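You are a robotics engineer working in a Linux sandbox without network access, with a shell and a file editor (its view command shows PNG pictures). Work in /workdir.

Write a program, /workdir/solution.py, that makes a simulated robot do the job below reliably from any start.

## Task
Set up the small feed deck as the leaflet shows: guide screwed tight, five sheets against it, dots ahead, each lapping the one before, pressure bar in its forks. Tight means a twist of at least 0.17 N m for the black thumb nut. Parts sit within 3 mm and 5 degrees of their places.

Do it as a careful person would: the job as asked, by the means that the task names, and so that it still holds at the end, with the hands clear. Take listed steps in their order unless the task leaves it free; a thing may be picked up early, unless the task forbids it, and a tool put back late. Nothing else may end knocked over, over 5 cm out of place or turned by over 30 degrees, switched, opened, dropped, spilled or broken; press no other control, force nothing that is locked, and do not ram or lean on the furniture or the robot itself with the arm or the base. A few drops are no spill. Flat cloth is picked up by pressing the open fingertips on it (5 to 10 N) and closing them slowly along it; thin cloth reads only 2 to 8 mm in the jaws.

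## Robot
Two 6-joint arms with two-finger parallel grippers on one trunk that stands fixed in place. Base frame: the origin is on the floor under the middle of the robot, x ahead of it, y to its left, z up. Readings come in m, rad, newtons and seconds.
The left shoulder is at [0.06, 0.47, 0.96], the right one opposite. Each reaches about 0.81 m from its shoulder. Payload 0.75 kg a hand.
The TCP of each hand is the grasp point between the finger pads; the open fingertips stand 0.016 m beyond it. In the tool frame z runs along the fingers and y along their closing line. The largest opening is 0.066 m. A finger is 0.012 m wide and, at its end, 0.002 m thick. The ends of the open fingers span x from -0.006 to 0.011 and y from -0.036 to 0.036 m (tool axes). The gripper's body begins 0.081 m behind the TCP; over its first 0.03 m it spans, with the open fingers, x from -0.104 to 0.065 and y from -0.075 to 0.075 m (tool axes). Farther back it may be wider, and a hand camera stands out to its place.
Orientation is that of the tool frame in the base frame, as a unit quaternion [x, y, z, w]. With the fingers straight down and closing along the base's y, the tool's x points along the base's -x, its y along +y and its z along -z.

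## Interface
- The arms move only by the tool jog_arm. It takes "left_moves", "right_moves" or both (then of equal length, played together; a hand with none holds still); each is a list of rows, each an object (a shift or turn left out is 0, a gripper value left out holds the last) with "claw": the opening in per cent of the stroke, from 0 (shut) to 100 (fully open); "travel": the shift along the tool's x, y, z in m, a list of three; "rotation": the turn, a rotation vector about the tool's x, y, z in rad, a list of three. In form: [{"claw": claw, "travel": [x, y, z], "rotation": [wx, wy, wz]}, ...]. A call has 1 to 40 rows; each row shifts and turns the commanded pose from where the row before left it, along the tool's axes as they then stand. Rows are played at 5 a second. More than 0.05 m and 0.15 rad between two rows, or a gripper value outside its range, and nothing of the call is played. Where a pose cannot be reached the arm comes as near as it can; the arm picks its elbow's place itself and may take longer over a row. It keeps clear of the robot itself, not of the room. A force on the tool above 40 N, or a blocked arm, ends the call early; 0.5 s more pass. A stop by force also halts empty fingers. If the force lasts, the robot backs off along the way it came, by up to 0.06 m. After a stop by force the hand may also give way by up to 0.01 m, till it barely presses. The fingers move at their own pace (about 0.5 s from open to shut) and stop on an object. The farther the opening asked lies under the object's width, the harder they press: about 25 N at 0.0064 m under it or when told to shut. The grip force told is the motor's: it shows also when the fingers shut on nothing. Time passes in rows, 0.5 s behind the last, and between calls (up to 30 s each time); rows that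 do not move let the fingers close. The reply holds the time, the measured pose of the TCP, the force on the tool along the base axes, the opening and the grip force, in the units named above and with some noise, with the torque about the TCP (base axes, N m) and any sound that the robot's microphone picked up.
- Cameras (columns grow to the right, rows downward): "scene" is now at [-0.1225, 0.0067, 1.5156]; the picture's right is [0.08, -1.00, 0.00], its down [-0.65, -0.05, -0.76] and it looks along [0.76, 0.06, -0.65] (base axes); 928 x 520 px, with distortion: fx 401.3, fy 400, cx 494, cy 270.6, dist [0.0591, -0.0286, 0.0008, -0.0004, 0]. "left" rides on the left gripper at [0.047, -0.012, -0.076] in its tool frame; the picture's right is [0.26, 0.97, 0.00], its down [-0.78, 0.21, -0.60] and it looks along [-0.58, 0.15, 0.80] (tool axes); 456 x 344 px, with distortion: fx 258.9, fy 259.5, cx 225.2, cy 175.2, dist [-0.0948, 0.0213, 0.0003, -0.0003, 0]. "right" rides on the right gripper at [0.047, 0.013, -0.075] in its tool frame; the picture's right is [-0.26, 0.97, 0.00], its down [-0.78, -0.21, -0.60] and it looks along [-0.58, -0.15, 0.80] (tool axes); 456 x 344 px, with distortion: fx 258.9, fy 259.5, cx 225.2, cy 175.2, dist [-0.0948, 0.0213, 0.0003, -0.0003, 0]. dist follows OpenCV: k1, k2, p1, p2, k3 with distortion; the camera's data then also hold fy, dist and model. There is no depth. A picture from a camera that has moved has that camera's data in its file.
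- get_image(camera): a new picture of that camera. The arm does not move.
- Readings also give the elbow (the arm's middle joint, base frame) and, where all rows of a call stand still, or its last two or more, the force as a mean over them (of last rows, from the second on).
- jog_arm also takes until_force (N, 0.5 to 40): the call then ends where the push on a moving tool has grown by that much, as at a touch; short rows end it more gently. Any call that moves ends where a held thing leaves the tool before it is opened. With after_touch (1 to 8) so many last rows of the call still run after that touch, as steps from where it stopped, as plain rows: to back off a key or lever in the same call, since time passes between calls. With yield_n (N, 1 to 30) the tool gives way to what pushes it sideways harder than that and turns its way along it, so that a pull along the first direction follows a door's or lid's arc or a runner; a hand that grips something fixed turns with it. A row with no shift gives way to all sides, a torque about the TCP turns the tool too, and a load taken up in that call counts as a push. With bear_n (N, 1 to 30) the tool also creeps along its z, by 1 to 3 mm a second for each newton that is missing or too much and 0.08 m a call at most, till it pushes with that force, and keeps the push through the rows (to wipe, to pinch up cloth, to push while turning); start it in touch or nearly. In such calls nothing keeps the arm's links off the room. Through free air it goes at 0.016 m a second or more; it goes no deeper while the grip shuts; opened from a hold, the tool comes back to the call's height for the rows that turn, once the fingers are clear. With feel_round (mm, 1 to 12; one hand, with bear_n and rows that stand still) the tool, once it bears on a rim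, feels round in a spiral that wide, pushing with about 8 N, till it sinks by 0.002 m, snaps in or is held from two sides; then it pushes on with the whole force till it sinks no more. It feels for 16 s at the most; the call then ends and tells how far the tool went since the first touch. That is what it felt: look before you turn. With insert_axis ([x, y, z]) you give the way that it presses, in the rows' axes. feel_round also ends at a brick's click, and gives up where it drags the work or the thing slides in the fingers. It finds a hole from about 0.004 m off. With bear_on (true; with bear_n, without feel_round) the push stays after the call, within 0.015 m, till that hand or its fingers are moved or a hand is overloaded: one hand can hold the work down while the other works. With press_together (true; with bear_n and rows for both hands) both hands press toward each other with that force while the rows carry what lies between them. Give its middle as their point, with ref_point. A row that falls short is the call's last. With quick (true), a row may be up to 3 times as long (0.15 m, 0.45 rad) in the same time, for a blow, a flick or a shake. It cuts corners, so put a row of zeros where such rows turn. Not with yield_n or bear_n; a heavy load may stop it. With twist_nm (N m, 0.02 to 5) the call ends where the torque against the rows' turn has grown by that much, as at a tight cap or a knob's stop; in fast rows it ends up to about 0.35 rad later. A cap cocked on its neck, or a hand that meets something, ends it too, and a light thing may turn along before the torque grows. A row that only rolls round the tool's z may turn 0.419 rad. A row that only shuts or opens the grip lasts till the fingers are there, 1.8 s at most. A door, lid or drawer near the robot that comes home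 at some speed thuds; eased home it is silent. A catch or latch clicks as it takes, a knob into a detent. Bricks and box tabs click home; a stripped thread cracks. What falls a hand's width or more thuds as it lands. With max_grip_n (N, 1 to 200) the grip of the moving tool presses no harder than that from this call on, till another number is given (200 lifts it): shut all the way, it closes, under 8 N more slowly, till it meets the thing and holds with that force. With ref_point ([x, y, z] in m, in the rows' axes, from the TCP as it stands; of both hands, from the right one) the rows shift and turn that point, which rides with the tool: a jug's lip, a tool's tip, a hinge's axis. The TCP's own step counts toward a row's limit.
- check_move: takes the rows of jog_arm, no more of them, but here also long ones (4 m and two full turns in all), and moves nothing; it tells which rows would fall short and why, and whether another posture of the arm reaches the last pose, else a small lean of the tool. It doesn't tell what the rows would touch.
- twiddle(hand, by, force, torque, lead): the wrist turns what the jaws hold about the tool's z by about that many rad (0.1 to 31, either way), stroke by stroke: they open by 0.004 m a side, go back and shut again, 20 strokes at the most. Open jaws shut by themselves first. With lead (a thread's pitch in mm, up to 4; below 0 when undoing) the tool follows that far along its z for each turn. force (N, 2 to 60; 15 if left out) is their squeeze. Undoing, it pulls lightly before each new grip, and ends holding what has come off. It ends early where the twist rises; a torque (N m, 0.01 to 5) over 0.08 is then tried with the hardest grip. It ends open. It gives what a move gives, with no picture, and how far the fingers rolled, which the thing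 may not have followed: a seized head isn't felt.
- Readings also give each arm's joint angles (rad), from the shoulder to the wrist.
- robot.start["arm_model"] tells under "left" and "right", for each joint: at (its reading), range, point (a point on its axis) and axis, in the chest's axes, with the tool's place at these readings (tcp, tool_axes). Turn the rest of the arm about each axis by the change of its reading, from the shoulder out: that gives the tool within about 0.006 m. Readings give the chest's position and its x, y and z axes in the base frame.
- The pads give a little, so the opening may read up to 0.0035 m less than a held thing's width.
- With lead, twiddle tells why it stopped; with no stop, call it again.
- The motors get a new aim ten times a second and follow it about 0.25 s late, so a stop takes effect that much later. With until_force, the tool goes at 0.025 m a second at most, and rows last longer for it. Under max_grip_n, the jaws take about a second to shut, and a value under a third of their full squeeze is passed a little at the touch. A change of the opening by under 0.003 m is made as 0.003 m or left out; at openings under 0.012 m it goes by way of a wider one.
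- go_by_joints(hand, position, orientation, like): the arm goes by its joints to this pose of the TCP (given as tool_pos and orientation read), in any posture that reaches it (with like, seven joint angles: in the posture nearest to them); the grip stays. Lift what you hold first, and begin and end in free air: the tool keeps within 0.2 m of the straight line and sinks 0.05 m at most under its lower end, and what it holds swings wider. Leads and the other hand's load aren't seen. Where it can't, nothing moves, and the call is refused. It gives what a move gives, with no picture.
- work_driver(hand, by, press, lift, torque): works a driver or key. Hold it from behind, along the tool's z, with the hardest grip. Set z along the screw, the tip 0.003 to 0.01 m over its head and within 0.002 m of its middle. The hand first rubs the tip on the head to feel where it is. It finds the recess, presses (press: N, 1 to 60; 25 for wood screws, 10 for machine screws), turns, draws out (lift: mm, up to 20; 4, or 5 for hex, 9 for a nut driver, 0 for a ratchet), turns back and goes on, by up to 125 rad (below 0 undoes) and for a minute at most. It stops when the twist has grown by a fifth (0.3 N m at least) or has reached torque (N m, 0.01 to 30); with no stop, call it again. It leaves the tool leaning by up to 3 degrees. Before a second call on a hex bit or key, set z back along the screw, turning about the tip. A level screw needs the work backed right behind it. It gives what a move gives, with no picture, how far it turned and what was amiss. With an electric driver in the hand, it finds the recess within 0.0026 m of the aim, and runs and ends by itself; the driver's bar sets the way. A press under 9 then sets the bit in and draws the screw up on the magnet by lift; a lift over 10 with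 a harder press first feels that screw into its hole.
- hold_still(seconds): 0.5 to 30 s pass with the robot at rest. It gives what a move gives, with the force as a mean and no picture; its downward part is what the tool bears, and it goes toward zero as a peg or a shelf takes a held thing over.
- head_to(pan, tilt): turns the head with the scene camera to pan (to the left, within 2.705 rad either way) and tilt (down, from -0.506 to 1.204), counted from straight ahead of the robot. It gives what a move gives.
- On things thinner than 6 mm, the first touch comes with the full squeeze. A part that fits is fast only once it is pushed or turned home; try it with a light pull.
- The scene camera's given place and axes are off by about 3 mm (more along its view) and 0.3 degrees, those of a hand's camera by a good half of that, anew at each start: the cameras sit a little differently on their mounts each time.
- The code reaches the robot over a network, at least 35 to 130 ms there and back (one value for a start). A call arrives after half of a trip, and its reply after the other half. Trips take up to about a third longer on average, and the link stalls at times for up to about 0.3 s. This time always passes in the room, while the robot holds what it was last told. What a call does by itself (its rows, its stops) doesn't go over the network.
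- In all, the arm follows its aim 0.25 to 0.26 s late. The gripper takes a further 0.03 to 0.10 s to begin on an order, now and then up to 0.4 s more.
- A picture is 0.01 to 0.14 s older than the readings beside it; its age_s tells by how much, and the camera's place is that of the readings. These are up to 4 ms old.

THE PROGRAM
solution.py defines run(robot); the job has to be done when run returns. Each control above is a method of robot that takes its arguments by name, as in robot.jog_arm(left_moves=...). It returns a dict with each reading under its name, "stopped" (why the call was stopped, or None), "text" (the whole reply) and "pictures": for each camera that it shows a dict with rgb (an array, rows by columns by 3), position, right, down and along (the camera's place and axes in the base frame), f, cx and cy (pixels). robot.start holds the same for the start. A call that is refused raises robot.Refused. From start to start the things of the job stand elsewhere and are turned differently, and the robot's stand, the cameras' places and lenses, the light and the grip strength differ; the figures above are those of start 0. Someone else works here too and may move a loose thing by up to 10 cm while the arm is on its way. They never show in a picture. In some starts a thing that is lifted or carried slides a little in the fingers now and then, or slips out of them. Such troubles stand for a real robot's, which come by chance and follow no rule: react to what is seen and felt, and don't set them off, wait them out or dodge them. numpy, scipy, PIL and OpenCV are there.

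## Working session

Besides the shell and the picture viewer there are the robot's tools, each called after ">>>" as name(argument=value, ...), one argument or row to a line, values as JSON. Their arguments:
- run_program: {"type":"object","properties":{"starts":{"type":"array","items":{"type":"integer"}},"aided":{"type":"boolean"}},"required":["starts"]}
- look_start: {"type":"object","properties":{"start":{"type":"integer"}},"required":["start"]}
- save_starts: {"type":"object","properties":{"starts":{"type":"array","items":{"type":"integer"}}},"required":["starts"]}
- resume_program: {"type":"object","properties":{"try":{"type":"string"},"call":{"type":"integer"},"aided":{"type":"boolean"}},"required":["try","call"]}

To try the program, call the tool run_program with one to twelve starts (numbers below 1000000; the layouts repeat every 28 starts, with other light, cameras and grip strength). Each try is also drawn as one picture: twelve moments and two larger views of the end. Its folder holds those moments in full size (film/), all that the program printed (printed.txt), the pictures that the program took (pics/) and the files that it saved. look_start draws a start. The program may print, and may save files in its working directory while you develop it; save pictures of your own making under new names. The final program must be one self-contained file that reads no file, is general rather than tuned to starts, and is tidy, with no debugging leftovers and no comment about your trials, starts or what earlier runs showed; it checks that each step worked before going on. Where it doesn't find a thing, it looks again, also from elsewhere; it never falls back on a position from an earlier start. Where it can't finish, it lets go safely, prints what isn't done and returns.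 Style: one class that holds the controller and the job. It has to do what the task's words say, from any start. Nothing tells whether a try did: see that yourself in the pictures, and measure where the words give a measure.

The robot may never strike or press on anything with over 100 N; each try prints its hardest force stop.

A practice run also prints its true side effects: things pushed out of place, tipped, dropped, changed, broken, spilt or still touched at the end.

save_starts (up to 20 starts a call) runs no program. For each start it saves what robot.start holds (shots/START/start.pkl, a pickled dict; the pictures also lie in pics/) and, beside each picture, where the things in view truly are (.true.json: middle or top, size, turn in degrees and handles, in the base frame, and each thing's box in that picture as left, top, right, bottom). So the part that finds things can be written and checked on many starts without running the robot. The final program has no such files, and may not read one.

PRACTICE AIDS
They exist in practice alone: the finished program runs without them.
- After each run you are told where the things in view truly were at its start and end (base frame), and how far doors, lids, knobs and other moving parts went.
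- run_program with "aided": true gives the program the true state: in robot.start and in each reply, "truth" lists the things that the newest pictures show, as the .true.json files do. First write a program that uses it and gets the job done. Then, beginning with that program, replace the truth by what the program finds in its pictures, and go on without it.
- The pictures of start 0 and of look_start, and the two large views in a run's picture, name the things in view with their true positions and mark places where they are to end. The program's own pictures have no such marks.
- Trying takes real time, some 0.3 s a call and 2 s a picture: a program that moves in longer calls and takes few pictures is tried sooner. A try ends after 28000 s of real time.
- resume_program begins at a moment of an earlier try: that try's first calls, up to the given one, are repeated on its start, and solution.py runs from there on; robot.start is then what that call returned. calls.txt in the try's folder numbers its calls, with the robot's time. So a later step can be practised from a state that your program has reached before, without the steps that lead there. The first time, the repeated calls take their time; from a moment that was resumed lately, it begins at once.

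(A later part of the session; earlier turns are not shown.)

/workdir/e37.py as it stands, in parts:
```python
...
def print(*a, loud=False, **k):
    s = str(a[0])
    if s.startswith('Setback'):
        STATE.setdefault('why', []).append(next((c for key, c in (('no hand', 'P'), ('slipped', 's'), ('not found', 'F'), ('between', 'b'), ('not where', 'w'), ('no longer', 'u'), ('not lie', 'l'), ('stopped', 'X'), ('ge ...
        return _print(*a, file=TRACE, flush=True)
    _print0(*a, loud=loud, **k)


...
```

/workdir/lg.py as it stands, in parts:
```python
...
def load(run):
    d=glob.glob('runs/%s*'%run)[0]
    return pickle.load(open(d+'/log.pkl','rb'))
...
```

```bash
cd /workdir && ls runs/076_start23 | head -30; awk "/#### step 0 /{f=1} /#### step 4 /{f=0} f" runs/076_start23/trace.txt | grep -v "steer\|held \|  pic \|travel\|settle\|free_hands\|let_go\|stroke\|plan inf" | cut -c1-150 | head -70; cat mont.py
```

```text
calls.txt
ck_1.pkl
ck_2.pkl
ck_3.pkl
ck_4.pkl
ck_s2.pkl
ck_s4.pkl
film
film.png
log.pkl
pics
printed.txt
solution.py
trace.txt
#### step 0 finding the deck and the parts
== checkpoint 1 at call 33, t 86
#### step 1 the guide on its studs
  [33-33] lies_at False guide [  -3.12 -195.79   -0.     -0.02    0.04   -0.24] err [ -1.5   0.8  -0.5   0.    0.  -90.   -0.3]
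  [33-33] plan right cost 1.8 staged False grip [ -4.58 -26.    24.15   0.   142.     0.  ] end [ 2.4 78.5 37.   0.   0.   0. ]
  [35-35] recognise True guide [  -4.74 -195.49    0.16    0.16   -0.      0.18] err [  0.1   0.5  -0.7   0.    0.2 -90.    0.1]
  [33-43] pick 
  [71-71] recognise True guide [ 2.01 77.76 36.71  0.01  0.23 -0.  ] err [ -1.2   0.2  -1.2   0.    0.2 -90.   -0.1]
  [69-71] lies_at True guide [ 2.01 77.76 36.71  0.01  0.23 -0.  ] err [ -1.2   0.2  -1.2   0.    0.2 -90.   -0.1]
== checkpoint 2 at call 71, t 147
#### step 2 the far nut on its stud
  [71-71] plan right cost 5.0 staged False grip [ -4.21   0.    21.41   0.   138.     0.  ] end [47.4 90.  46.3  0.   0.  45. ]
  [71-71] plan right cost 4.8 staged False grip [ -4.21   0.    21.41   0.   138.     0.  ] end [47.4 90.  46.3  0.   0.  45. ]
  [71-71] plan right cost 6.8 staged True grip [ -6.65   0.    20.44   0.   128.     0.  ] end [ -91.09 -232.42   12.5    15.69   89.    -15.69]
  [73-73] recognise True x [ -32.8  -278.88    0.11    0.17    0.04   -0.  ] err [  0.3   0.8  -0.1   0.    0.2 109.   -0.1]
  [71-80] pick 
nut [ -93. -106.   47.  -53.   32.]
== checkpoint s2 at call 88, t 189
  [90-90] make_out_nut True tipped [ -93.46 -107.01   49.56    2.11   -1.2   120.66] err [  0.5   1.1  -9.6  32.    2.  -53.  120.6]
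  [92-92] make_out_nut False nut [ -93.46 -107.01   49.56    2.11   -1.2   120.66] err [  0.5   1.1  -9.6  32.    2.  -53.  120.6]
  [92-92] recognise False nut [ -93.46 -107.01   49.56    2.11   -1.2   120.66] err [  0.5   1.1  -9.6  32.    2.  -53.  120.6]
  [94-94] make_out_nut False nut [ -93.46 -107.01   49.56    2.11   -1.2   120.66] err [  0.5   1.1  -9.6  32.    2.  -53.  120.6]
  [94-94] recognise True nut [ -97.63 -114.65   49.55    2.2    -1.3   120.65] err [  4.7   8.7  -9.5  32.    2.1 -53.  120.6]
  [88-94] search None nut [ -97.63 -114.65   49.55    2.2    -1.3   120.65] err [  4.7   8.7  -9.5  32.    2.1 -53.  120.6]
  [94-94] lies_at False nut [ -97.63 -114.65   49.55    2.2    -1.3   120.65] err [  4.7   8.7  -9.5  32.    2.1 -53.  120.6]
  [94-94] plan right cost 4.5 staged False grip [ -4.21   0.    21.41   0.   138.     0.  ] end [47.4 90.  55.   0.   0.  45. ]
  [96-96] recognise False nut [ -97.63 -114.65   49.55    2.2    -1.3   120.65] err [  4.7   8.7  -9.5  32.    2.1 -53.  120.6]
  [94-96] pick raised the nut is not where it should be
Setback: the nut is not where it should be.
  [103-103] make_out_nut False nut [-100.38 -105.19   49.45    2.22   -1.32  120.65] err [  7.4  -0.8  -9.4  32.    2.1 -53.  120.6]
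  [103-103] recognise False nut [-100.38 -105.19   49.45    2.22   -1.32  120.65] err [  7.4  -0.8  -9.4  32.    2.1 -53.  120.6]
  [105-105] make_out_nut True nut [ -90.94 -105.03   39.09    6.19  -20.81  121.68] err [ -1.4   1.    1.2  32.   17.8 -53.  124.2]
  [105-105] recognise True nut [ -92.26 -103.56   39.96   16.09  -25.27  120.36] err [ -0.7   0.3   0.7  32.   24.6 -53.  124.9]
  [99-105] search None nut [ -92.26 -103.56   39.96   16.09  -25.27  120.36] err [ -0.7   0.3   0.7  32.   24.6 -53.  124.9]
  [105-105] lies_at False nut [ -92.26 -103.56   39.96   16.09  -25.27  120.36] err [ -0.7   0.3   0.7  32.   24.6 -53.  124.9]
  [105-105] plan right cost 5.0 staged False grip [ -4.21   0.    21.41   0.   138.     0.  ] end [47.4 90.  55.   0.   0.  45. ]
  [107-107] recognise False nut [ -92.26 -103.56   39.96   16.09  -25.27  120.36] err [ -0.7   0.3   0.7  32.   24.6 -53.  124.9]
  [105-107] pick raised the nut is not where it should be
Setback: the nut is not where it should be.
  [112-112] make_out_nut True tipped [ -96.57 -106.26   53.62    0.05   -0.03  119.1 ] err [  3.8   0.1 -13.6  32.    0.1 -53.  119. ]
  [114-114] make_out_nut True nut [ -91.03 -105.12   39.04    6.21  -20.79  121.61] err [ -1.3   1.1   1.3  32.   17.8 -53.  124.1]
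  [114-114] recognise False nut [ -91.03 -105.12   39.04    6.21  -20.79  121.61] err [ -1.3   1.1   1.3  32.   17.8 -53.  124.1]
  [116-116] make_out_nut False nut [ -96.57 -106.26   53.62    0.05   -0.03  119.1 ] err [  3.8   0.1 -13.6  32.    0.1 -53.  119. ]
  [116-116] recognise True nut [ -99.38 -117.78   53.78    0.07   -0.1   119.1 ] err [  6.6  11.6 -13.8  32.    0.1 -53.  119. ]
  [110-116] search None nut [ -99.38 -117.78   53.78    0.07   -0.1   119.1 ] err [  6.6  11.6 -13.8  32.    0.1 -53.  119. ]
  [116-116] lies_at False nut [ -99.38 -117.78   53.78    0.07   -0.1   119.1 ] err [  6.6  11.6 -13.8  32.    0.1 -53.  119. ]
  [116-116] plan right cost 4.6 staged False grip [ -4.21   0.    21.41   0.   138.     0.  ] end [47.4 90.  55.   0.   0.  45. ]
  [118-118] recognise False nut [ -99.38 -117.78   53.78    0.07   -0.1   119.1 ] err [  6.6  11.6 -13.8  32.    0.1 -53.  119. ]
  [116-118] pick raised the nut is not where it should be
Setback: the nut is not where it should be.
  [125-125] make_out_nut False nut [ -91.27 -103.94   38.71   10.81  -27.75  124.35] err [ -1.3   0.6   1.9  32.   24.1 -53.  129.1]
  [125-125] recognise False nut [ -91.27 -103.94   38.71   10.81  -27.75  124.35] err [ -1.3   0.6   1.9  32.   24.1 -53.  129.1]
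  [127-127] make_out_nut False nut [ -91.27 -103.94   38.71   10.81  -27.75  124.35] err [ -1.3   0.6   1.9  32.   24.1 -53.  129.1]
  [127-127] recognise False nut [ -91.27 -103.94   38.71   10.81  -27.75  124.35] err [ -1.3   0.6   1.9  32.   24.1 -53.  129.1]
  [131-131] make_out_nut False nut [ -91.06 -104.88   39.01    6.04  -20.64  121.04] err [ -1.3   0.8   1.3  32.   17.7 -53.  123.5]
  [131-131] recognise False nut [ -91.06 -104.88   39.01    6.04  -20.64  121.04] err [ -1.3   0.8   1.3  32.   17.7 -53.  123.5]
  [133-133] make_out_nut False nut [ -91.06 -104.88   39.01    6.04  -20.64  121.04] err [ -1.3   0.8   1.3  32.   17.7 -53.  123.5]
  [133-133] recognise False nut [ -91.06 -104.88   39.01    6.04  -20.64  121.04] err [ -1.3   0.8   1.3  32.   17.7 -53.  123.5]
  [135-135] make_out_nut True nut [-239.63  -13.95   -5.98    0.02   -0.06  118.37] err [146.7 -92.5  46.   32.    0.1 -53.  118.3]
  [135-135] recognise True nut [-239.62  -13.99   -5.98    0.02   -0.05  118.37] err [146.6 -92.4  46.   32.    0.  -53.  118.3]
  [121-135] search None nut [-239.62  -13.99   -5.98    0.02   -0.05  118.37] err [146.6 -92.4  46.   32.    0.  -53.  118.3]
  [135-135] plan right cost 5.1 staged False grip [ -4.21   0.    21.41   0.   138.     0.  ] end [47.4 90.  46.3  0.   0.  45. ]
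  [135-135] plan left cost 1.9 staged False grip [ -1.93   0.    21.85   0.   152.     0.  ] end [ 47.4  90.   46.3   0.    0.  -45. ]
  [135-135] lies_at False nut [-239.62  -13.99   -5.98    0.02   -0.05  118.37] err [146.6 -92.4  46.   32.    0.  -53.  118.3]
  [135-135] plan left cost 1.9 staged False grip [ -1.93   0.    21.85   0.   152.     0.  ] end [ 47.4  90.   55.    0.    0.  -45. ]
  [138-138] recognise False nut [-239.62  -13.99   -5.98    0.02   -0.05  118.37] err [146.6 -92.4  46.   32.    0.  -53.  118.3]
  [135-138] pick raised the nut is not where it should be
Setback: the nut is not where it should be.
  [147-147] make_out_nut True nut [-238.56  -14.05   -6.      0.02   -0.02  118.37] err [145.6 -92.4  46.   32.    0.  -53.  118.3]
  [147-147] recognise True nut [-238.55  -14.02   -5.99    0.02   -0.03  118.37] err [145.6 -92.4  46.   32.    0.  -53.  118.3]
import sys,cv2,numpy as np,glob
run=sys.argv[1]; cols=int(sys.argv[2]); ims=[]
for a in sys.argv[3:]:
    crop=None
    if ':' in a: a,c=a.split(':'); crop=[int(x) for x in c.split(',')]
    f=glob.glob('runs/%s/pics/%s_*.png'%(run,a.zfill(3)))[0]
    im=cv2.imread(f)
    if crop: im=im[crop[1]:crop[3],crop[0]:crop[2]]
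    im=cv2.resize(im,(456,344),interpolation=cv2.INTER_CUBIC)
    cv2.putText(im,f.split('/')[-1][:-4],(4,16),0,0.5,(0,255,255),1); ims.append(im)
while len(ims)%cols: ims.append(np.zeros_like(ims[0]))
cv2.imwrite('v/m.png',np.vstack([np.hstack(ims[i:i+cols]) for i in range(0,len(ims),cols)]))
```

```bash
cd /workdir && python3 - <<'E'
import pickle,cv2,numpy as np
L=pickle.load(open('runs/076_start23/log.pkl','rb'))
ims=[]
for c in (105,107,135,138,361,373):
    e=[e for e in L if e['call']<=c][-1]
    im=cv2.resize(e['picture']['rgb'][:,:,::-1].astype(np.uint8),(456,344)).copy()
    f=[f for f in e['fits'] if f['name']=='NUT']
    if f:
        f=f[-1]
        for p,g in zip(f['px'],f['good']): cv2.circle(im,(int(p[0]),int(p[1])),1,(0,255,0) if g else (0,0,255),-1)
        print(c,e['call'],f['share'],f['count'])
    cv2.putText(im,str(e['call']),(4,16),0,0.5,(0,255,255),1); ims.append(im)
cv2.imwrite('v/m.png',np.vstack([np.hstack(ims[:3]),np.hstack(ims[3:])]))
E
```

```text
105 105 0.8540145985401459 117
107 107 0.5819672131147541 71
135 135 0.6285714285714286 44
138 138 0.0 0
361 361 0.37142857142857144 26
373 373 0.5 35
```

View /workdir/v/m.png

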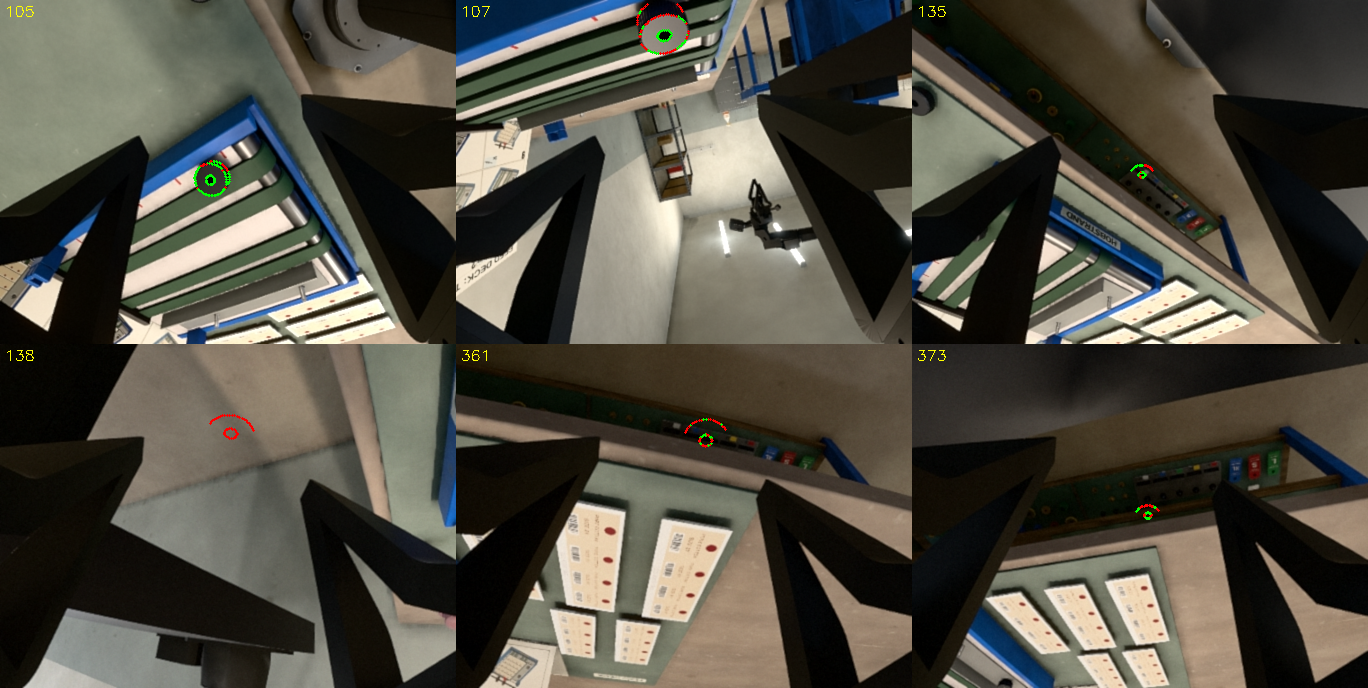

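```bash
cd /workdir && python3 - <<'E'
import cv2,numpy as np,glob
ims=[]
for s in (160,161,163,164,166,168,169,170,171):
    f=sorted(glob.glob('runs/068_start%d/pics/*_scene.png'%s))
    im=cv2.resize(cv2.imread(f[min(1,len(f)-1)]),(464,260)); cv2.putText(im,str(s),(4,16),0,0.5,(0,255,255),1); ims.append(im)
cv2.imwrite('v/m.png',np.vstack([np.hstack(ims[i:i+3]) for i in (0,3,6)]))
E
sed -n '/^def expected_edges/,/^def fit_edges/p' core.py
```

```text
def expected_edges(view, fitted, others, spacing):
    """The edges of some bodies that should show in a view, with the colours on their two sides."""
    eye, bodies = view.pose[:3, 3], fitted + others
    parts, number = [], 0
    for solids, pose in fitted:
        local_eye = carry(inverse(pose), eye)
        for solid in solids:
            points, tangents = edges_of(solid, local_eye, spacing)
            parts.append((carry(pose, points), tangents @ pose[:3, :3].T, np.full(len(points), number)))
            number += 1
    points, tangents, owner = (np.concatenate(column) for column in zip(*parts))
    keep = in_sight(view, points)
    points, tangents, owner = points[keep], tangents[keep], owner[keep]
    rays, distance = unit(points - eye), np.linalg.norm(points - eye, axis=1)
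    across = unit(np.cross(tangents, rays))
    depth, which, rise = (a.reshape(2, -1) for a in cast(
        bodies, eye, np.vstack([rays + across * 0.9 / view.focal[0], rays - across * 0.9 / view.focal[0]])))
    stuffs = np.array([s.stuff for solids, _ in bodies for s in solids] + ['any'])
    shade = np.where(stuffs[which] == 'alu', 0.9, 0.62 + 0.38 * np.clip(rise, 0, 1))
    colours = np.array([COLOURS[stuff] for stuff in stuffs], float)[which] * shade[..., None]
    slack = 8 * distance / view.focal[0]
    keep = (np.any((which == owner) & (np.abs(depth - distance) < slack), 0) & np.all(depth > distance - slack, 0)
            & (np.linalg.norm(np.log(colours[0] / colours[1]), axis=1) > 0.4)
            & (np.linalg.norm(np.cross(tangents, rays), axis=1) > 0.25))
    points, tangents, across = points[keep], tangents[keep], across[keep]
    pixels = project(view, points)
    along = unit(project(view, points + 1e-4 * tangents) - pixels)
    normals = np.c_[-along[:, 1], along[:, 0]]
    normals *= np.sign(((project(view, points + 1e-4 * across) - pixels) * normals).sum(1))[:, None]
    return SimpleNamespace(points=points, tangents=tangents, across=across, pixels=pixels, normals=normals,
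                           outer=colours[0][keep], inner=colours[1][keep])


def likeness(ratio, wanted):
    """How well a step in log colour fits the expected one, from 0 to 1."""
    size, wanted_size = np.linalg.norm(ratio, axis=-1), np.linalg.norm(wanted, axis=-1)
    cosine = (ratio * wanted).sum(-1) / np.maximum(size * wanted_size, 1e-6)
    share = size / wanted_size
    return np.clip((cosine - 0.6) / 0.3, 0, 1) * np.clip(np.minimum(2.2 * share - 0.2, 4.5 - share), 0, 1)


def find_edges(view, edges, reach):
    """How far along its normal each expected edge lies in the picture, and how sure that is."""
    steps = np.arange(-reach - 2, reach + 2.1, 0.5)
    along = np.c_[-edges.normals[:, 1], edges.normals[:, 0]]
    lines = edges.pixels[:, None] + steps[:, None] * edges.normals[:, None]
    profile = sum(sample(view.smooth, lines + side * along[:, None]) for side in (-0.8, 0, 0.8)) / 3
    wanted = np.log((edges.outer + 8) / (edges.inner + 8))[:, None]
    fit = likeness(np.log((profile[:, 6:] + 8) / (profile[:, :-6] + 8)), wanted)[:, 1:-1]
    slope = np.einsum('nkc,nc->nk', profile[:, 4:-2] - profile[:, 2:-4], unit(edges.outer - edges.inner))
    before, here, after = slope[:, :-2], slope[:, 1:-1], slope[:, 2:]
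    steps = steps[4:-4]
    score = fit * ((here >= before) & (here > after) & (here > 1.5))
    strength = here * score
    score = score * np.sqrt(np.maximum(strength, 0) / np.maximum(strength.max(1, keepdims=True), 1e-6))
    best = np.argmax(score * (1 - 0.5 * (steps / reach) ** 2), 1)
    pick = np.arange(len(best)), best
    shift = 0.25 * (before[pick] - after[pick]) / np.minimum(before[pick] - 2 * here[pick] + after[pick], -1e-6)
    return steps[best] + np.clip(shift, -0.25, 0.25), score[pick]


def edge_slopes(view, edges, pivot):
    """How each edge moves along its normal when its body is shifted, or turned about a point."""
    pull = np.stack([((project(view, edges.points + 1e-5 * axis) - edges.pixels) * edges.normals).sum(1) / 1e-5
                     for axis in np.eye(3)], 1)
    return np.c_[pull, np.cross(edges.points - pivot, pull)]


def edge_votes(view, edges, moves, width):
    """For each of many moves (4 x 4) of the expected edges, how well the picture agrees, from 0 to 1."""
    few = np.linspace(0, len(edges.points) - 1, min(200, len(edges.points))).astype(int)
    if width not in view.blurred:
        view.blurred[width] = np.log(cv2.GaussianBlur(view.rgb, (0, 0), 0.45 * width) + 8), np.float32(~covered(view))
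    image, free = view.blurred[width]
    wanted = 0.8 * np.log((edges.outer[few] + 8) / (edges.inner[few] + 8))
    distance = np.linalg.norm(edges.points[few] - view.pose[:3, 3], axis=1)
    span = edges.across[few] * distance[:, None] * width / view.focal[0]
    points = np.float32(np.vstack([edges.points[few] + span, edges.points[few] - span]))
    rows, columns = view.rgb.shape[:2]
    votes = []
    for chunk in np.array_split(np.float32(inverse(view.pose) @ moves), 1 + len(moves) // 1000):
        local = points @ chunk[:, :3, :3].transpose(0, 2, 1) + chunk[:, None, :3, 3]
        pixels = lens(view, local[..., :2] / np.maximum(local[..., 2:], 0.01))
        outer, inner = np.split(sample(image, pixels), 2, 1)
        seen = sample(free, pixels) * np.all((pixels > 0) & (pixels < (columns - 1, rows - 1)), -1)
        seen = np.minimum(*np.split(seen, 2, 1))
        agreement = np.clip(1 - np.linalg.norm(outer - inner - wanted, axis=-1) / np.linalg.norm(wanted, axis=1), 0, 1)
        votes.append((agreement * seen).sum(1) / np.maximum(seen.sum(1), 0.7 * len(few)))
    return np.concatenate(votes)


def fit_edges(view, fitted, others, pivot, spread, reaches=(6, 4, 2.5, 2), spacing=3 * MM, step=None, along=False):
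```

View /workdir/v/m.png

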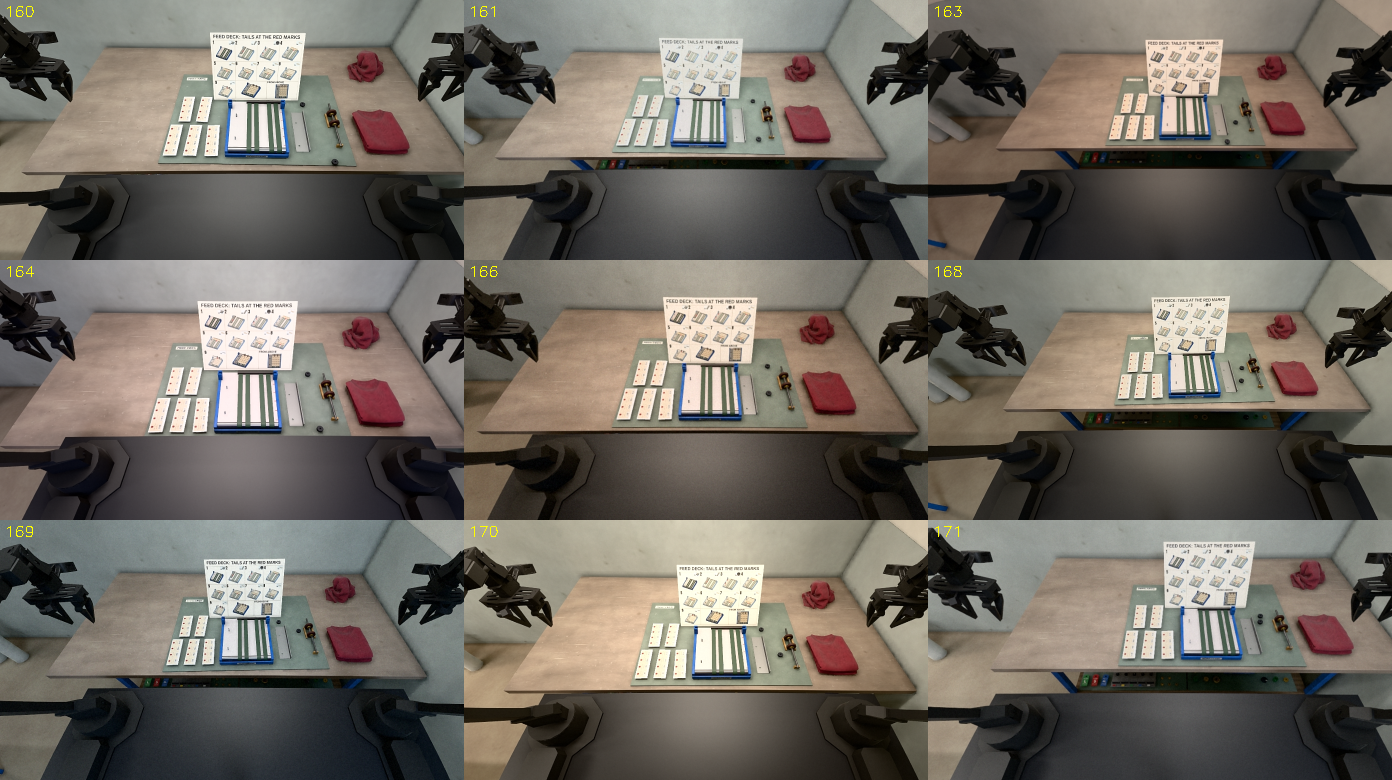

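```bash
cd /workdir && for s in 3 6; do echo == $s; grep -B9 "jog_arm stopped.*force on the tool" runs/076_start$s/trace.txt | grep -v "  pic \|held " | cut -c1-170; done; awk "/#### step 8 /{f=1} f" runs/076_start3/trace.txt | grep -v "steer\|held \|  pic \|travel\|settle\|free_hands\|let_go\|plan inf\|make_out\|shove False" | cut -c1-150 | head -40
```

```text
== 3
         steer 508 want [-1,0,-2,0,-3,0] miss [2,0,2,-3,2,3] lead [-1,-18,-15,-1,-9,3] way [-1,0,-1,0,-1,0] reach 531
         steer 509 want [-1,0,-2,-2,-3,0] miss [1,1,1,2,3,0] lead [-3,-18,-17,-1,-11,3] way [-1,0,-1,-1,-1,0] reach 531
  [502-509] settle True [-1.18  0.48 -0.66 -0.14  0.14 -0.11]
         steer 510 want [7,3,-6,0,-6,0] miss [-6,-1,4,-4,6,6] lead [-4,-18,-17,-2,-14,3] way [1,1,-1,0,-1,0] reach 532
         steer 511 want [5,2,-5,4,-5,0] miss [-5,-1,2,-3,8,6] lead [0,-17,-20,-1,-19,3] way [1,1,-1,1,-1,0] reach 533
         steer 512 want [5,1,-4,4,-6,-7] miss [-5,-1,3,-4,6,8] lead [5,-16,-22,1,-25,3] way [1,1,-1,1,-1,-1] reach 533
  [509-512] settle False [-0.86 -3.78 -0.83 -0.15  0.27 -0.62]
         steer 513 want [8,2,-5,1,-7,0] miss [-9,1,-2,2,14,-2] lead [9,-16,-24,5,-30,-4] way [1,1,-1,0,-1,0] reach 534
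         steer 514 want [8,0,-1,0,-11,0] miss [-7,0,1,-3,11,5] lead [16,-16,-23,5,-41,-4] way [1,0,-1,0,-1,0] reach 534
   [515] jog_arm stopped: stopped in row 1 (right hand): the force on the tool passed its limit at 40 N (the readings are from after the stop); the commanded pose is now 
--
         steer 843 want [-8,6,-14,0,-12,-13] miss [0,-6,8,0,3,-9] lead [-2,-30,8,3,-6,-5] way [-1,1,-1,0,-1,-1] reach 534
         steer 844 want [0,7,-10,0,0,8] miss [-1,-3,1,4,7,-2] lead [-2,-25,1,3,-8,2] way [0,1,-1,0,0,1] reach 535
         steer 845 want [1,5,-7,-4,0,0] miss [0,-2,0,3,7,4] lead [-2,-23,0,3,-11,4] way [1,1,-1,-1,0,0] reach 536
  [842-845] settle False [-1.29 -0.48  0.86  0.29 -0.13 -0.3 ]
         steer 846 want [-5,10,-16,-5,-12,0] miss [5,-2,0,0,21,3] lead [-1,-22,0,1,-14,4] way [-1,1,-1,-1,-1,0] reach 538
         steer 847 want [-5,7,-11,0,-9,-9] miss [5,-1,0,-1,17,9] lead [-5,-21,0,0,-31,4] way [-1,1,-1,0,-1,-1] reach 539
         steer 848 want [-6,5,-8,3,-8,-11] miss [3,-3,4,2,10,-2] lead [-10,-20,-1,0,-44,-4] way [-1,1,-1,1,-1,-1] reach 541
  [845-848] settle False [-3.69  0.5   0.6   0.11  0.04  0.15]
         steer 849 want [-9,10,-18,-4,-17,0] miss [7,-11,20,7,12,-1] lead [-12,-17,-4,-2,-52,-3] way [-1,1,-1,-1,-1,0] reach 543
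   [850] jog_arm stopped: stopped in row 1 (right hand): the force on the tool passed its limit at 44 N (the readings are from after the stop); the commanded pose is now 
== 6
#### step 8 sheet 3
  [728-728] plan left cost 8.4 staged True grip [-49.9    0.    15.54   0.   140.     0.  ] end [-100.41  -36.     47.82    7.85   -7.85  -89.75]
  [728-728] plan left cost 8.7 staged True grip [-49.9    0.    15.54   0.   140.     0.  ] end [-100.41  -36.     47.82    7.85   -7.85  -89.75]
  [728-728] plan left cost 8.3 staged True grip [-49.9    0.    15.54   0.   140.     0.  ] end [-100.41  -36.     47.82    7.85   -7.85  -89.75]
  [728-728] plan left cost 8.3 staged True grip [-49.9    0.    15.54   0.   140.     0.  ] end [-100.41  -36.     47.82    7.85   -7.85  -89.75]
  [731-731] recognise True sheet [117.32 247.14  11.57  -0.58  -0.1   -2.15] err [-2.2 -0.2 -2.9  0.   0.6 -2.  -2.1]
  [728-740] pick 
  [752-752] plan right cost 0.4 staged False grip [ -2.    0.   13.5 180.   -0.    0. ] end [  9.9  -29.8   47.03   6.53  -6.53 -89.83]
  [755-755] recognise True sheet [-100.04  -35.     41.23    0.14    0.    -90.1 ] err [  0.   -0.9  -0.5   0.    0.1 -90.  -90.1]
  [752-762] pick 
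sheet 2 [-15.  -2.   0.  -4.   0.]
== checkpoint s8 at call 772, t 1710
  [776-776] recognise True sheet [ -4.04 -31.64  41.26   0.23  -0.16 -93.65] err [ -1.   -0.4  -0.6   0.    0.2 -94.  -93.6]
  [772-776] search None sheet [ -4.04 -31.64  41.26   0.23  -0.16 -93.65] err [ -1.   -0.4  -0.6   0.    0.2 -94.  -93.6]
  [776-776] lies_at False sheet [ -4.04 -31.64  41.26   0.23  -0.16 -93.65] err [ -1.   -0.4  -0.6   0.    0.2 -94.  -93.6]
  [776-776] nudge False sheet [ -4.04 -31.64  41.26   0.23  -0.16 -93.65] err [ -1.   -0.4  -0.6   0.    0.2 -94.  -93.6]
  [776-776] plan right cost 4.1 staged False grip [ 64.    0.   13.5 180.   -0.    0. ] end [  9.99 -29.8   47.16   2.6   -2.6  -89.97]
  [776-776] plan right cost 8.2 staged False grip [ -2.    0.   17.5 180.   -0.    0. ] end [ 10.14 -29.8   44.67   2.6   -2.6  -89.97]
  [776-798] shove True sheet [ 15.92 -32.91  42.94   2.87  -2.58 -93.62] err [  3.1  -0.1  -2.2   0.    3.4 -93.  -93.6]
  [776-798] work_free None sheet [ 15.92 -32.91  42.94   2.87  -2.58 -93.62] err [  3.1  -0.1  -2.2   0.    3.4 -93.  -93.6]
Setback: no hand can take the sheet to its place.
  [805-805] recognise True sheet [ 19.   -32.98  41.16   0.53  -0.38 -93.19] err [ -0.   -0.   -0.5   0.    0.6 -93.  -93.2]
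  [801-805] search None sheet [ 19.   -32.98  41.16   0.53  -0.38 -93.19] err [ -0.   -0.   -0.5   0.    0.6 -93.  -93.2]
  [807-807] recognise True sheet [ 18.79 -33.13  41.55   0.53  -0.51 -93.2 ] err [  0.2   0.1  -0.8   0.    0.7 -93.  -93.2]
  [805-807] lies_at False sheet [ 18.79 -33.13  41.55   0.53  -0.51 -93.2 ] err [  0.2   0.1  -0.8   0.    0.7 -93.  -93.2]
  [807-826] shove True sheet [ 18.79 -28.6   43.05   3.07  -2.8  -93.17] err [ -0.7  -1.4  -2.3   0.    3.7 -93.  -93.2]
  [828-828] recognise True sheet [ 17.41 -30.98  42.45   2.34  -2.59 -92.34] err [  0.6   1.   -1.8   0.    3.1 -93.  -92.3]
  [807-828] nudge True sheet [ 17.41 -30.98  42.45   2.34  -2.59 -92.34] err [  0.6   1.   -1.8   0.    3.1 -93.  -92.3]
  [830-830] recognise True sheet [ 17.75 -30.15  41.7    0.25  -0.39 -93.11] err [  0.2   0.1  -1.    0.    0.4 -93.  -93.1]
  [828-830] lies_at False sheet [ 17.75 -30.15  41.7    0.25  -0.39 -93.11] err [  0.2   0.1  -1.    0.    0.4 -93.  -93.1]
Setback: the sheet does not lie at its place.
  [835-835] recognise True sheet [ 18.19 -30.07  41.4    0.55  -0.38 -93.  ] err [ -0.2   0.1  -0.7   0.    0.6 -93.  -93. ]
  [833-835] lies_at False sheet [ 18.19 -30.07  41.4    0.55  -0.38 -93.  ] err [ -0.2   0.1  -0.7   0.    0.6 -93.  -93. ]
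  [835-835] plan right cost 4.1 staged False grip [ 64.    0.   13.5 180.   -0.    0. ] end [  9.99 -29.8   47.16   2.6   -2.6  -89.97]
  [835-835] plan right cost 8.3 staged False grip [ -2.    0.   17.5 180.   -0.    0. ] end [ 10.14 -29.8   44.67   2.6   -2.6  -89.97]
   [850] jog_arm stopped: stopped in row 1 (right hand): the force on the tool passed its limit at 44 N (the readings are from after the stop); the co
  [835-850] shove raised the right arm was stopped: stopped in row 1 (right hand): the force on the tool passed its limit at 44 N (the readings are fr
  [835-850] work_free raised the right arm was stopped: stopped in row 1 (right hand): the force on the tool passed its limit at 44 N (the readings ar
Setback: the right arm was stopped: stopped in row 1 (right hand): the force on the tool passed its limit at 44 N (the readings are from after the sto
  [859-859] recognise False sheet [ 10.25 -29.8   42.67   2.6   -2.6  -89.97] err [  20.8   -4.2   -2.     0.     3.3 -102.   -90. ]
```

```bash
cd /workdir && ls old/v9; sed -n '/def nudge/,/def lay_sheet/p' old/v9/job3.py; sed -n '/^def tops_under/,/^def /p;/^def underside_of/,/^def /p;/^def distances/,/^def /p;/^def without_roll/,/^def /p;/^def is_level/,/^def /p' core.py; awk "/#### step 6 /{f=1} /#### step 7 /{f=0} f" runs/076_start3/trace.txt | grep "shove\|recog" | cut -c1-150; for s in 21 12; do awk "/#### step 6 /{f=1} /#### step 7 /{f=0} f" runs/076_start$s/trace.txt | grep "shove\|recog" | cut -c1-150; done
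```

```text
arm.py
core.py
job1.py
job2.py
job3.py
kinds.py
main.py
shapes.py
solution.py
def is_level(pose):
    return pose[2, 2] > 0.99


def unit(vectors):
def without_roll(solids, pose):
    """The pose of a thing; one that rolls about its own x is turned till its y is level."""
    if solids[0].axis != 0:
        return pose
    across = unit(np.cross(UP, pose[:3, 0]))
    return frame(pose[:3, 3], np.c_[pose[:3, 0], across, np.cross(pose[:3, 0], across)])


# ---------------------------------------------------------------- shapes and their edges

def box(x, y, z, stuff):
def underside_of(solids):
    """Points on the faces of a part that look down, a little in from its ends and sides."""
    halves = np.abs(outline_of(solids, 1.0)[:, :2]).max(0) - 2.5 * MM
    sweeps = [np.linspace(-half, half, 2 * int(half / (4 * MM)) + 3) for half in halves]
    grid = np.stack(np.meshgrid(*sweeps, [0.0]), -1)
    eye = -20 * UP
    rays = unit(grid.reshape(-1, 3) - eye)
    depth = cast([(solids, np.eye(4))], eye, rays)[0]
    return eye + depth[depth < np.inf, None] * rays[depth < np.inf]


def cast(bodies, eye, rays):
def tops_under(bodies, points):
    """How high the topmost of some bodies reaches at each of these places."""
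    eye = points.mean(0) + 20 * UP
    rays = unit(points - eye)
    return eye[2] + cast(bodies, eye, rays)[0] * rays[:, 2]


def distances(bodies, points):
def distances(bodies, points):
    """How far each point lies outside the nearest of the bodies; below 0 inside."""
    nearest = np.full(len(points), np.inf)
    for solids, pose in bodies:
        low, high = np.array([s.low for s in solids]), np.array([s.high for s in solids])
        offsets = np.abs(carry(inverse(pose), points)[:, None] - (low + high) / 2)
        across = np.array([np.zeros(3) if s.axis is None else 1 - np.eye(3)[s.axis] for s in solids])
        radii = np.linalg.norm(offsets * across, axis=-1, keepdims=True)
        beyond = np.where(across > 0, radii, offsets) - (high - low) / 2
        outside = np.sqrt((np.maximum(beyond, 0) ** 2 * (1 - across / 2)).sum(-1))
        nearest = np.minimum(nearest, (outside + np.minimum(beyond.max(-1), 0)).min(1))
    return nearest


# ---------------------------------------------------------------- pictures

# Two convex pieces that cover a finger: x, distance outward from the pad, z (tool axes, mm).
FINGER = ([(7, 0, 17), (-5, 0, 17), (7, 2, 17), (-5, 2, 17),
           (27, 0, -47), (25, 19, -45), (-17, 0, -66), (-17, 20, -66)],
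          [(25, 2, -43), (25, 27, -43), (30, 2, -50), (30, 27, -50),
           (24, 2, -62), (24, 27, -62), (-15, 2, -66), (-15, 27, -66)])


def make_view(picture, pose=None):
  [439-439] recognise True sheet [-63.2  190.75   9.4   -0.05  -0.19   2.  ] err [-1.7 -0.7 -0.7  0.   0.2  2.   2. ]
  [469-469] recognise True sheet [-54.63 -37.16  41.46  -0.07  -0.09 -89.9 ] err [  0.6   0.2  -0.8   0.    0.1 -90.  -89.9]
  [496-496] recognise True sheet [ 87.46 -30.35  41.28   0.29  -0.15 -93.87] err [ -0.5   0.3  -0.6   0.    0.3 -94.  -93.8]
  [498-498] recognise True sheet [ 87.49 -30.36  41.27   0.23  -0.16 -93.93] err [ -0.5   0.3  -0.6   0.    0.3 -94.  -93.9]
  [498-515] shove raised the right arm was stopped: stopped in row 1 (right hand): the force on the tool passed its limit at 40 N (the readings are fr
  [524-524] recognise True sheet [ 86.18 -30.03  41.22   0.17  -0.08 -93.74] err [ -1.2   1.   -0.5   0.    0.2 -94.  -93.7]
  [524-544] shove True sheet [ 86.18 -28.03  41.1   -0.    -0.   -93.74] err [  6.8  -2.   -0.4   0.    0.  -86.  -93.7]
  [546-546] recognise True sheet [ 93.44 -30.24  41.24   0.2   -0.13 -86.06] err [ -0.5   0.2  -0.5   0.    0.2 -86.  -86. ]
  [546-561] shove True sheet [ 93.44 -28.24  41.1    0.     0.   -86.06] err [  1.5  -0.8  -0.4   0.    0.  -87.  -86. ]
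  [563-563] recognise True sheet [ 95.08 -29.06  41.23   0.21  -0.17 -86.8 ] err [ -0.1   0.   -0.5   0.    0.2 -87.  -86.8]
  [563-582] shove True sheet [ 95.08 -27.06  49.33   4.82   5.1  -86.7 ] err [  1.9  -1.9  -8.6   0.    6.4 -87.  -86.8]
  [584-584] recognise True sheet [ 97.27 -28.81  41.27   0.22  -0.18 -87.57] err [ -0.3  -0.2  -0.6   0.    0.3 -87.  -87.5]
  [584-598] shove True sheet [100.3  -28.81  41.1    0.     0.   -87.57] err [  0.7  -0.2  -0.4   0.    0.  -90.  -87.5]
  [600-600] recognise True sheet [101.37 -28.95  41.21   0.2   -0.12 -89.9 ] err [ -0.4  -0.1  -0.5   0.    0.2 -90.  -89.9]
  [602-602] recognise True sheet [101.22 -28.96  41.23   0.2   -0.14 -89.9 ] err [ -0.2  -0.1  -0.5   0.    0.2 -90.  -89.9]
  [604-604] recognise True sheet [101.14 -29.01  41.28   0.28  -0.17 -89.89] err [ -0.2  -0.   -0.6   0.    0.3 -90.  -89.9]
  [333-333] recognise True sheet [115.68 248.33   9.2    0.04  -0.14  -2.23] err [-0.9 -1.3 -0.5  0.   0.1 -3.  -3.2]
  [358-358] recognise True sheet [ 86.92 -31.31  41.27   0.05  -0.22 -87.59] err [ -0.4  -0.2  -0.6   0.    0.2 -88.  -88.6]
  [358-382] shove True sheet [100.3  -31.31  41.1    0.     0.   -87.59] err [  0.2  -1.   -0.4   0.    0.  -91.  -88.6]
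  [384-384] recognise True sheet [101.49 -31.97  41.25   0.06  -0.2  -90.11] err [ -0.9  -0.3  -0.6   0.    0.2 -91.  -91.1]
  [384-402] shove True sheet [101.49 -28.6   41.1   -0.    -0.   -90.11] err [ -1.    0.3  -0.4   0.    0.  -91.  -91.1]
  [404-404] recognise True sheet [101.19 -28.41  41.27   0.35  -0.31 -89.98] err [ -0.7   0.1  -0.6   0.    0.4 -91.  -91. ]
  [406-406] recognise True sheet [101.15 -28.37  41.28   0.37  -0.38 -90.07] err [ -0.6   0.1  -0.6   0.    0.5 -91.  -91. ]
  [608-608] recognise True sheet [117.22 331.3    9.17   0.02  -0.21   0.71] err [-1.9  0.5 -0.5  0.   0.2  2.   1.3]
  [633-633] recognise True sheet [-103.57  -34.92   41.08    0.27    0.21  -90.06] err [ -0.8  -0.   -0.4   0.    0.3 -89.  -89.5]
  [658-658] recognise True sheet [ 88.03 -31.49  41.2    0.14  -0.06 -85.8 ] err [ -0.3  -0.4  -0.5   0.    0.1 -85.  -85.2]
  [660-660] recognise True sheet [ 87.98 -31.48  41.2    0.15  -0.04 -85.78] err [ -0.3  -0.4  -0.5   0.    0.1 -85.  -85.2]
  [660-677] shove True sheet [ 87.98 -28.6   41.1    0.     0.   -85.78] err [ -0.3  -2.3  -0.4   0.    0.  -86.  -85.2]
  [679-679] recognise True sheet [ 88.21 -31.01  41.2    0.13  -0.03 -86.91] err [ -0.5   0.1  -0.5   0.    0.1 -86.  -86.3]
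  [679-697] shove True sheet [ 88.21 -28.6   41.1    0.     0.   -86.91] err [  0.5  -2.3  -0.4   0.    0.  -87.  -86.3]
  [699-699] recognise True sheet [ 88.62 -30.82  41.22   0.17  -0.08 -87.75] err [  0.1  -0.1  -0.5   0.    0.2 -87.  -87.2]
  [699-720] shove True sheet [100.3  -30.82  41.1    0.     0.   -87.75] err [  0.4  -0.2  -0.4   0.    0.  -89.  -87.2]
  [722-722] recognise True sheet [101.25 -31.16  41.24   0.17  -0.05 -89.94] err [ -0.6   0.1  -0.5   0.    0.2 -89.  -89.4]
  [724-724] recognise True sheet [101.1  -31.17  41.22   0.13  -0.01 -89.86] err [ -0.4   0.1  -0.5   0.    0.1 -89.  -89.3]
```

```bash
cd /workdir && diff <(sed -n '/the sheets and the bar/,/the whole job/p' old/v9/job3.py) <(sed -n '/the sheets and the bar/,/the whole job/p' job3.py); awk "/#### step 9 /{f=1} /#### step 10 /{f=0} f" runs/076_start21/trace.txt | grep "shove\|recog" | cut -c1-150;  awk "/#### step 7 /{f=1} /#### step 8 /{f=0} f" runs/076_start6/trace.txt | grep "shove\|recog\|Setb" | cut -c1-150
```

```text
8,22c8,28
<     def push_sheet(self, sheet, place):
<         """Pushes a sheet that lies a little short of its place ahead by its tail, with the shut fingertips."""
<         short, aside = (inverse(self.deck)[:3, :3] @ gap(sheet.pose, place)[:3])[:2]
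<         if not 1.2 * MM < short < 0.012 or abs(aside) > 2.4 * MM or abs(gap(sheet.pose, place)[5]) > 0.06:
<             return False
<         level = frame([*sheet.pose[:2, 3], self.ground() + BELT * MM], about('z', yaw_of(sheet.pose)))
<         arm, start = self.set_tips(sheet, [(cost, level @ tip) for cost, tip in PUSH_TIPS])
<         if not arm:
<             return False
<         for left in (2.5, 1.0, 0.0):
<             end = shifted(start, (PUSH_GAP * MM + short - left * MM) * self.deck[:3, 0])
<             self.settle(arm, end, (0.5, 2), 1.5, 2, tries=3)
<         self.go(arm, start, 0.004)
<         self.let_go(arm, 0.0)
<         return True
---
>     def mending_ways(self, sheet, place):
>         """Shifts that would mend a sheet which lies near its place: up to the wall, then ahead or back.
> 
>         One that is propped up by its front edge is drawn back farther; none is pushed into the tail of another.
>         """
>         miss = gap(sheet.pose, place)
>         (short, aside), propped = miss[:3] @ self.deck[:3, :2], np.linalg.norm(miss[3:5]) > 0.06
>         room = 2 * MM if propped else 8 * MM if sheet.task else 0.05
>         if not -0.03 < short < room or abs(aside) > 0.03 or abs(miss[5]) > 0.17 or abs(sheet.pose[2, 0]) > 0.04:
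>             return []
>         ways = [max(aside + 1.2 * MM, 2 * MM) * self.deck[:3, 1]] if aside > 1.6 * MM or abs(miss[5]) > 0.045 else []
>         return ways + [(short - 4 * MM * propped) * self.deck[:3, 0]] * bool(propped or abs(short) > 1.2 * MM)
> 
>     def nudge(self, sheet, place):
>         """Pushes a sheet toward its place, with a look after each push; tells whether there was any to make."""
>         pushes = 0
>         while pushes < 4 and any(self.shove(sheet, way) for way in self.mending_ways(sheet, place)):
>             pushes += 1
>             if not self.recognise(sheet, self.observe(sheet.pose[:3, 3])):
>                 raise RuntimeError('the sheet is not where it was pushed')
>         return pushes > 0
66c72
<         elif not self.push_sheet(part, place):
---
>         elif self.setbacks % 3 == 2 or not self.nudge(part, place):
  [565-565] recognise True sheet [-64.45 357.82   8.73  -0.02  -0.04   0.92] err [-0.6 -0.9 -0.   0.   0.1  0.  -0. ]
  [588-588] recognise True sheet [-37.29 -32.58  42.73   2.36  -2.69 -91.05] err [ -0.1  -0.1  -0.    3.    3.2 -92.  -92.1]
  [590-590] recognise True sheet [-37.36 -32.64  42.66   2.35  -2.64 -91.03] err [ -0.   -0.    0.    3.    3.2 -92.  -92. ]
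  [592-592] recognise True sheet [-36.96 -32.51  42.86   2.42  -2.7  -90.99] err [ -0.4  -0.1  -0.2   3.    3.3 -92.  -92. ]
  [592-612] shove True sheet [-37.16 -28.6   42.61   2.29  -2.56 -91.01] err [ -1.3  -0.    0.1   3.    3.1 -91.  -92. ]
  [614-614] recognise True sheet [-37.87 -28.39  42.87   2.47  -2.53 -89.91] err [ -0.6  -0.3  -0.2   3.    3.2 -91.  -90.9]
  [614-629] shove True sheet [-34.75 -28.39  42.72   2.31  -2.64 -89.91] err [  1.3  -1.2  -0.    3.    3.2 -90.  -90.9]
  [631-631] recognise True sheet [-32.8  -29.26  42.95   2.39  -2.87 -88.75] err [ -0.6  -0.3  -0.2   3.    3.4 -90.  -89.8]
  [631-646] shove True sheet [-34.75 -29.26  42.77   2.2   -2.59 -88.77] err [ -2.7  -1.3  -0.1   3.    3.1 -91.  -89.8]
  [648-648] recognise True sheet [-37.09 -29.76  42.74   2.29  -2.63 -90.07] err [ -0.3  -0.9  -0.    3.    3.1 -91.  -91.1]
  [648-664] shove True sheet [-34.75 -29.76  42.72   2.33  -2.66 -90.08] err [  3.3   0.2  -0.    3.    3.2 -89.  -91.1]
  [666-666] recognise True sheet [-30.94 -29.49  43.     2.51  -2.96 -88.71] err [ -0.5  -0.   -0.3   3.    3.5 -89.  -89.7]
  [668-668] recognise True sheet [-30.89 -29.47  43.     2.55  -2.91 -88.72] err [ -0.5  -0.1  -0.3   3.    3.5 -89.  -89.7]
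  [670-670] recognise True sheet [-30.78 -29.44  43.06   2.57  -3.   -88.78] err [ -0.6  -0.1  -0.4   3.    3.6 -89.  -89.8]
  [675-675] recognise True sheet [-31.15 -29.52  42.99   2.5   -2.93 -88.74] err [ -0.3  -0.   -0.3   3.    3.5 -89.  -89.8]
  [677-677] recognise True sheet [-30.79 -29.47  43.02   2.58  -2.94 -88.75] err [ -0.6  -0.1  -0.3   3.    3.5 -89.  -89.8]
  [677-697] shove True sheet [-34.75 -29.5   42.77   2.2   -2.59 -88.76] err [ -2.7  -0.1  -0.1   3.    3.1 -91.  -89.8]
  [699-699] recognise True sheet [-36.52 -29.57  42.78   2.33  -2.72 -90.28] err [ -0.9  -0.1  -0.1   3.    3.2 -91.  -91.3]
  [699-720] shove True sheet [-34.75 -29.57  42.71   2.35  -2.67 -90.29] err [  0.3  -2.   -0.    3.    3.2 -91.  -91.3]
  [722-722] recognise True sheet [-33.97 -31.24  42.82   2.5   -2.88 -90.61] err [ -0.4  -0.3  -0.1   3.    3.4 -91.  -91.6]
  [724-724] recognise True sheet [-33.79 -31.19  42.84   2.53  -2.86 -90.6 ] err [ -0.6  -0.4  -0.1   3.    3.4 -91.  -91.6]
  [726-726] recognise True sheet [101.27 -28.38  41.46   0.25  -0.32 -90.07] err [ -0.8   0.1  -0.8   0.    0.4 -91.  -91. ]
  [728-728] recognise True sheet [ 53.78 -29.57  43.51   2.92  -2.65 -89.85] err [ -0.2  -0.5  -0.8   3.    3.5 -91.  -90.8]
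  [730-730] recognise True sheet [  8.99 -30.82  43.2    2.72  -2.84 -90.  ] err [ -0.4  -1.   -0.5   3.    3.5 -91.  -91. ]
  [732-732] recognise True sheet [-34.08 -31.18  42.97   3.1   -3.3  -90.6 ] err [ -0.3  -0.4  -0.3   3.    4.1 -91.  -91.6]
  [389-389] recognise True sheet [116.7  247.93   9.91   0.11  -0.31  -2.29] err [-2.3 -0.1 -1.2  0.   0.3 -2.  -2.2]
  [414-414] recognise True sheet [ 59.67 -42.77  42.9    3.18  -2.97 -88.59] err [ -0.6  -0.3  -0.2   3.    3.9 -89.  -88.5]
  [414-430] shove True sheet [ 59.67 -28.6   42.77   3.06  -2.99 -88.59] err [ -3.6  -1.5  -0.1   3.    3.9 -87.  -88.5]
  [432-432] recognise True sheet [ 57.   -29.7   42.85   2.7   -2.7  -86.58] err [ -1.   -0.4  -0.1   3.    3.5 -87.  -86.5]
  [432-449] shove True sheet [ 57.   -27.7   48.87   7.32   0.19 -86.51] err [  4.1   0.7  17.8  18.    6.6 -84.  -86.3]
Setback: the right arm was stopped: stopped in row 8 (right hand): the arm was blocked (hand on something outside); the commanded pose is now the meas
  [457-457] recognise True sheet [ 47.3  -32.57  42.66   2.33  -1.93 -95.57] err [ -0.3   0.5   0.    3.    2.7 -96.  -95.5]
  [457-474] shove True sheet [ 47.3  -28.6   42.55   2.15  -1.9  -95.56] err [ -2.3  -1.5   0.2   3.    2.5 -93.  -95.5]
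  [476-476] recognise True sheet [ 44.8  -30.24  42.72   1.25   0.47 -93.1 ] err [  0.2   0.2  -0.    3.    1.2 -93.  -93. ]
  [478-478] recognise True sheet [ 45.02 -30.06  42.65   1.1    0.54 -93.38] err [ -0.1   0.    0.1   3.    1.1 -93.  -93.3]
Setback: the sheet does not lie at its place.
  [483-483] recognise True sheet [ 44.82 -30.17  42.72   1.18   0.54 -93.21] err [  0.1   0.1  -0.    3.    1.2 -93.  -93.1]
  [485-485] recognise True sheet [ 45.13 -30.92  42.6    0.66   0.37 -93.57] err [ -0.2   0.9   0.1   3.    0.7 -93.  -93.5]
  [513-513] recognise True sheet [ 55.93 -29.62  42.72   2.94  -2.8  -89.66] err [ -0.9   0.5  -0.    3.    3.7 -90.  -89.6]
  [515-515] recognise True sheet [ 99.17 -29.99  41.48   0.79  -0.55 -91.05] err [ -0.2   0.8  -0.8   0.    0.9 -91.  -91. ]
  [517-517] recognise True sheet [ 55.9  -29.63  42.76   2.94  -2.71 -89.64] err [ -0.9   0.5  -0.1   3.    3.6 -90.  -89.6]
```

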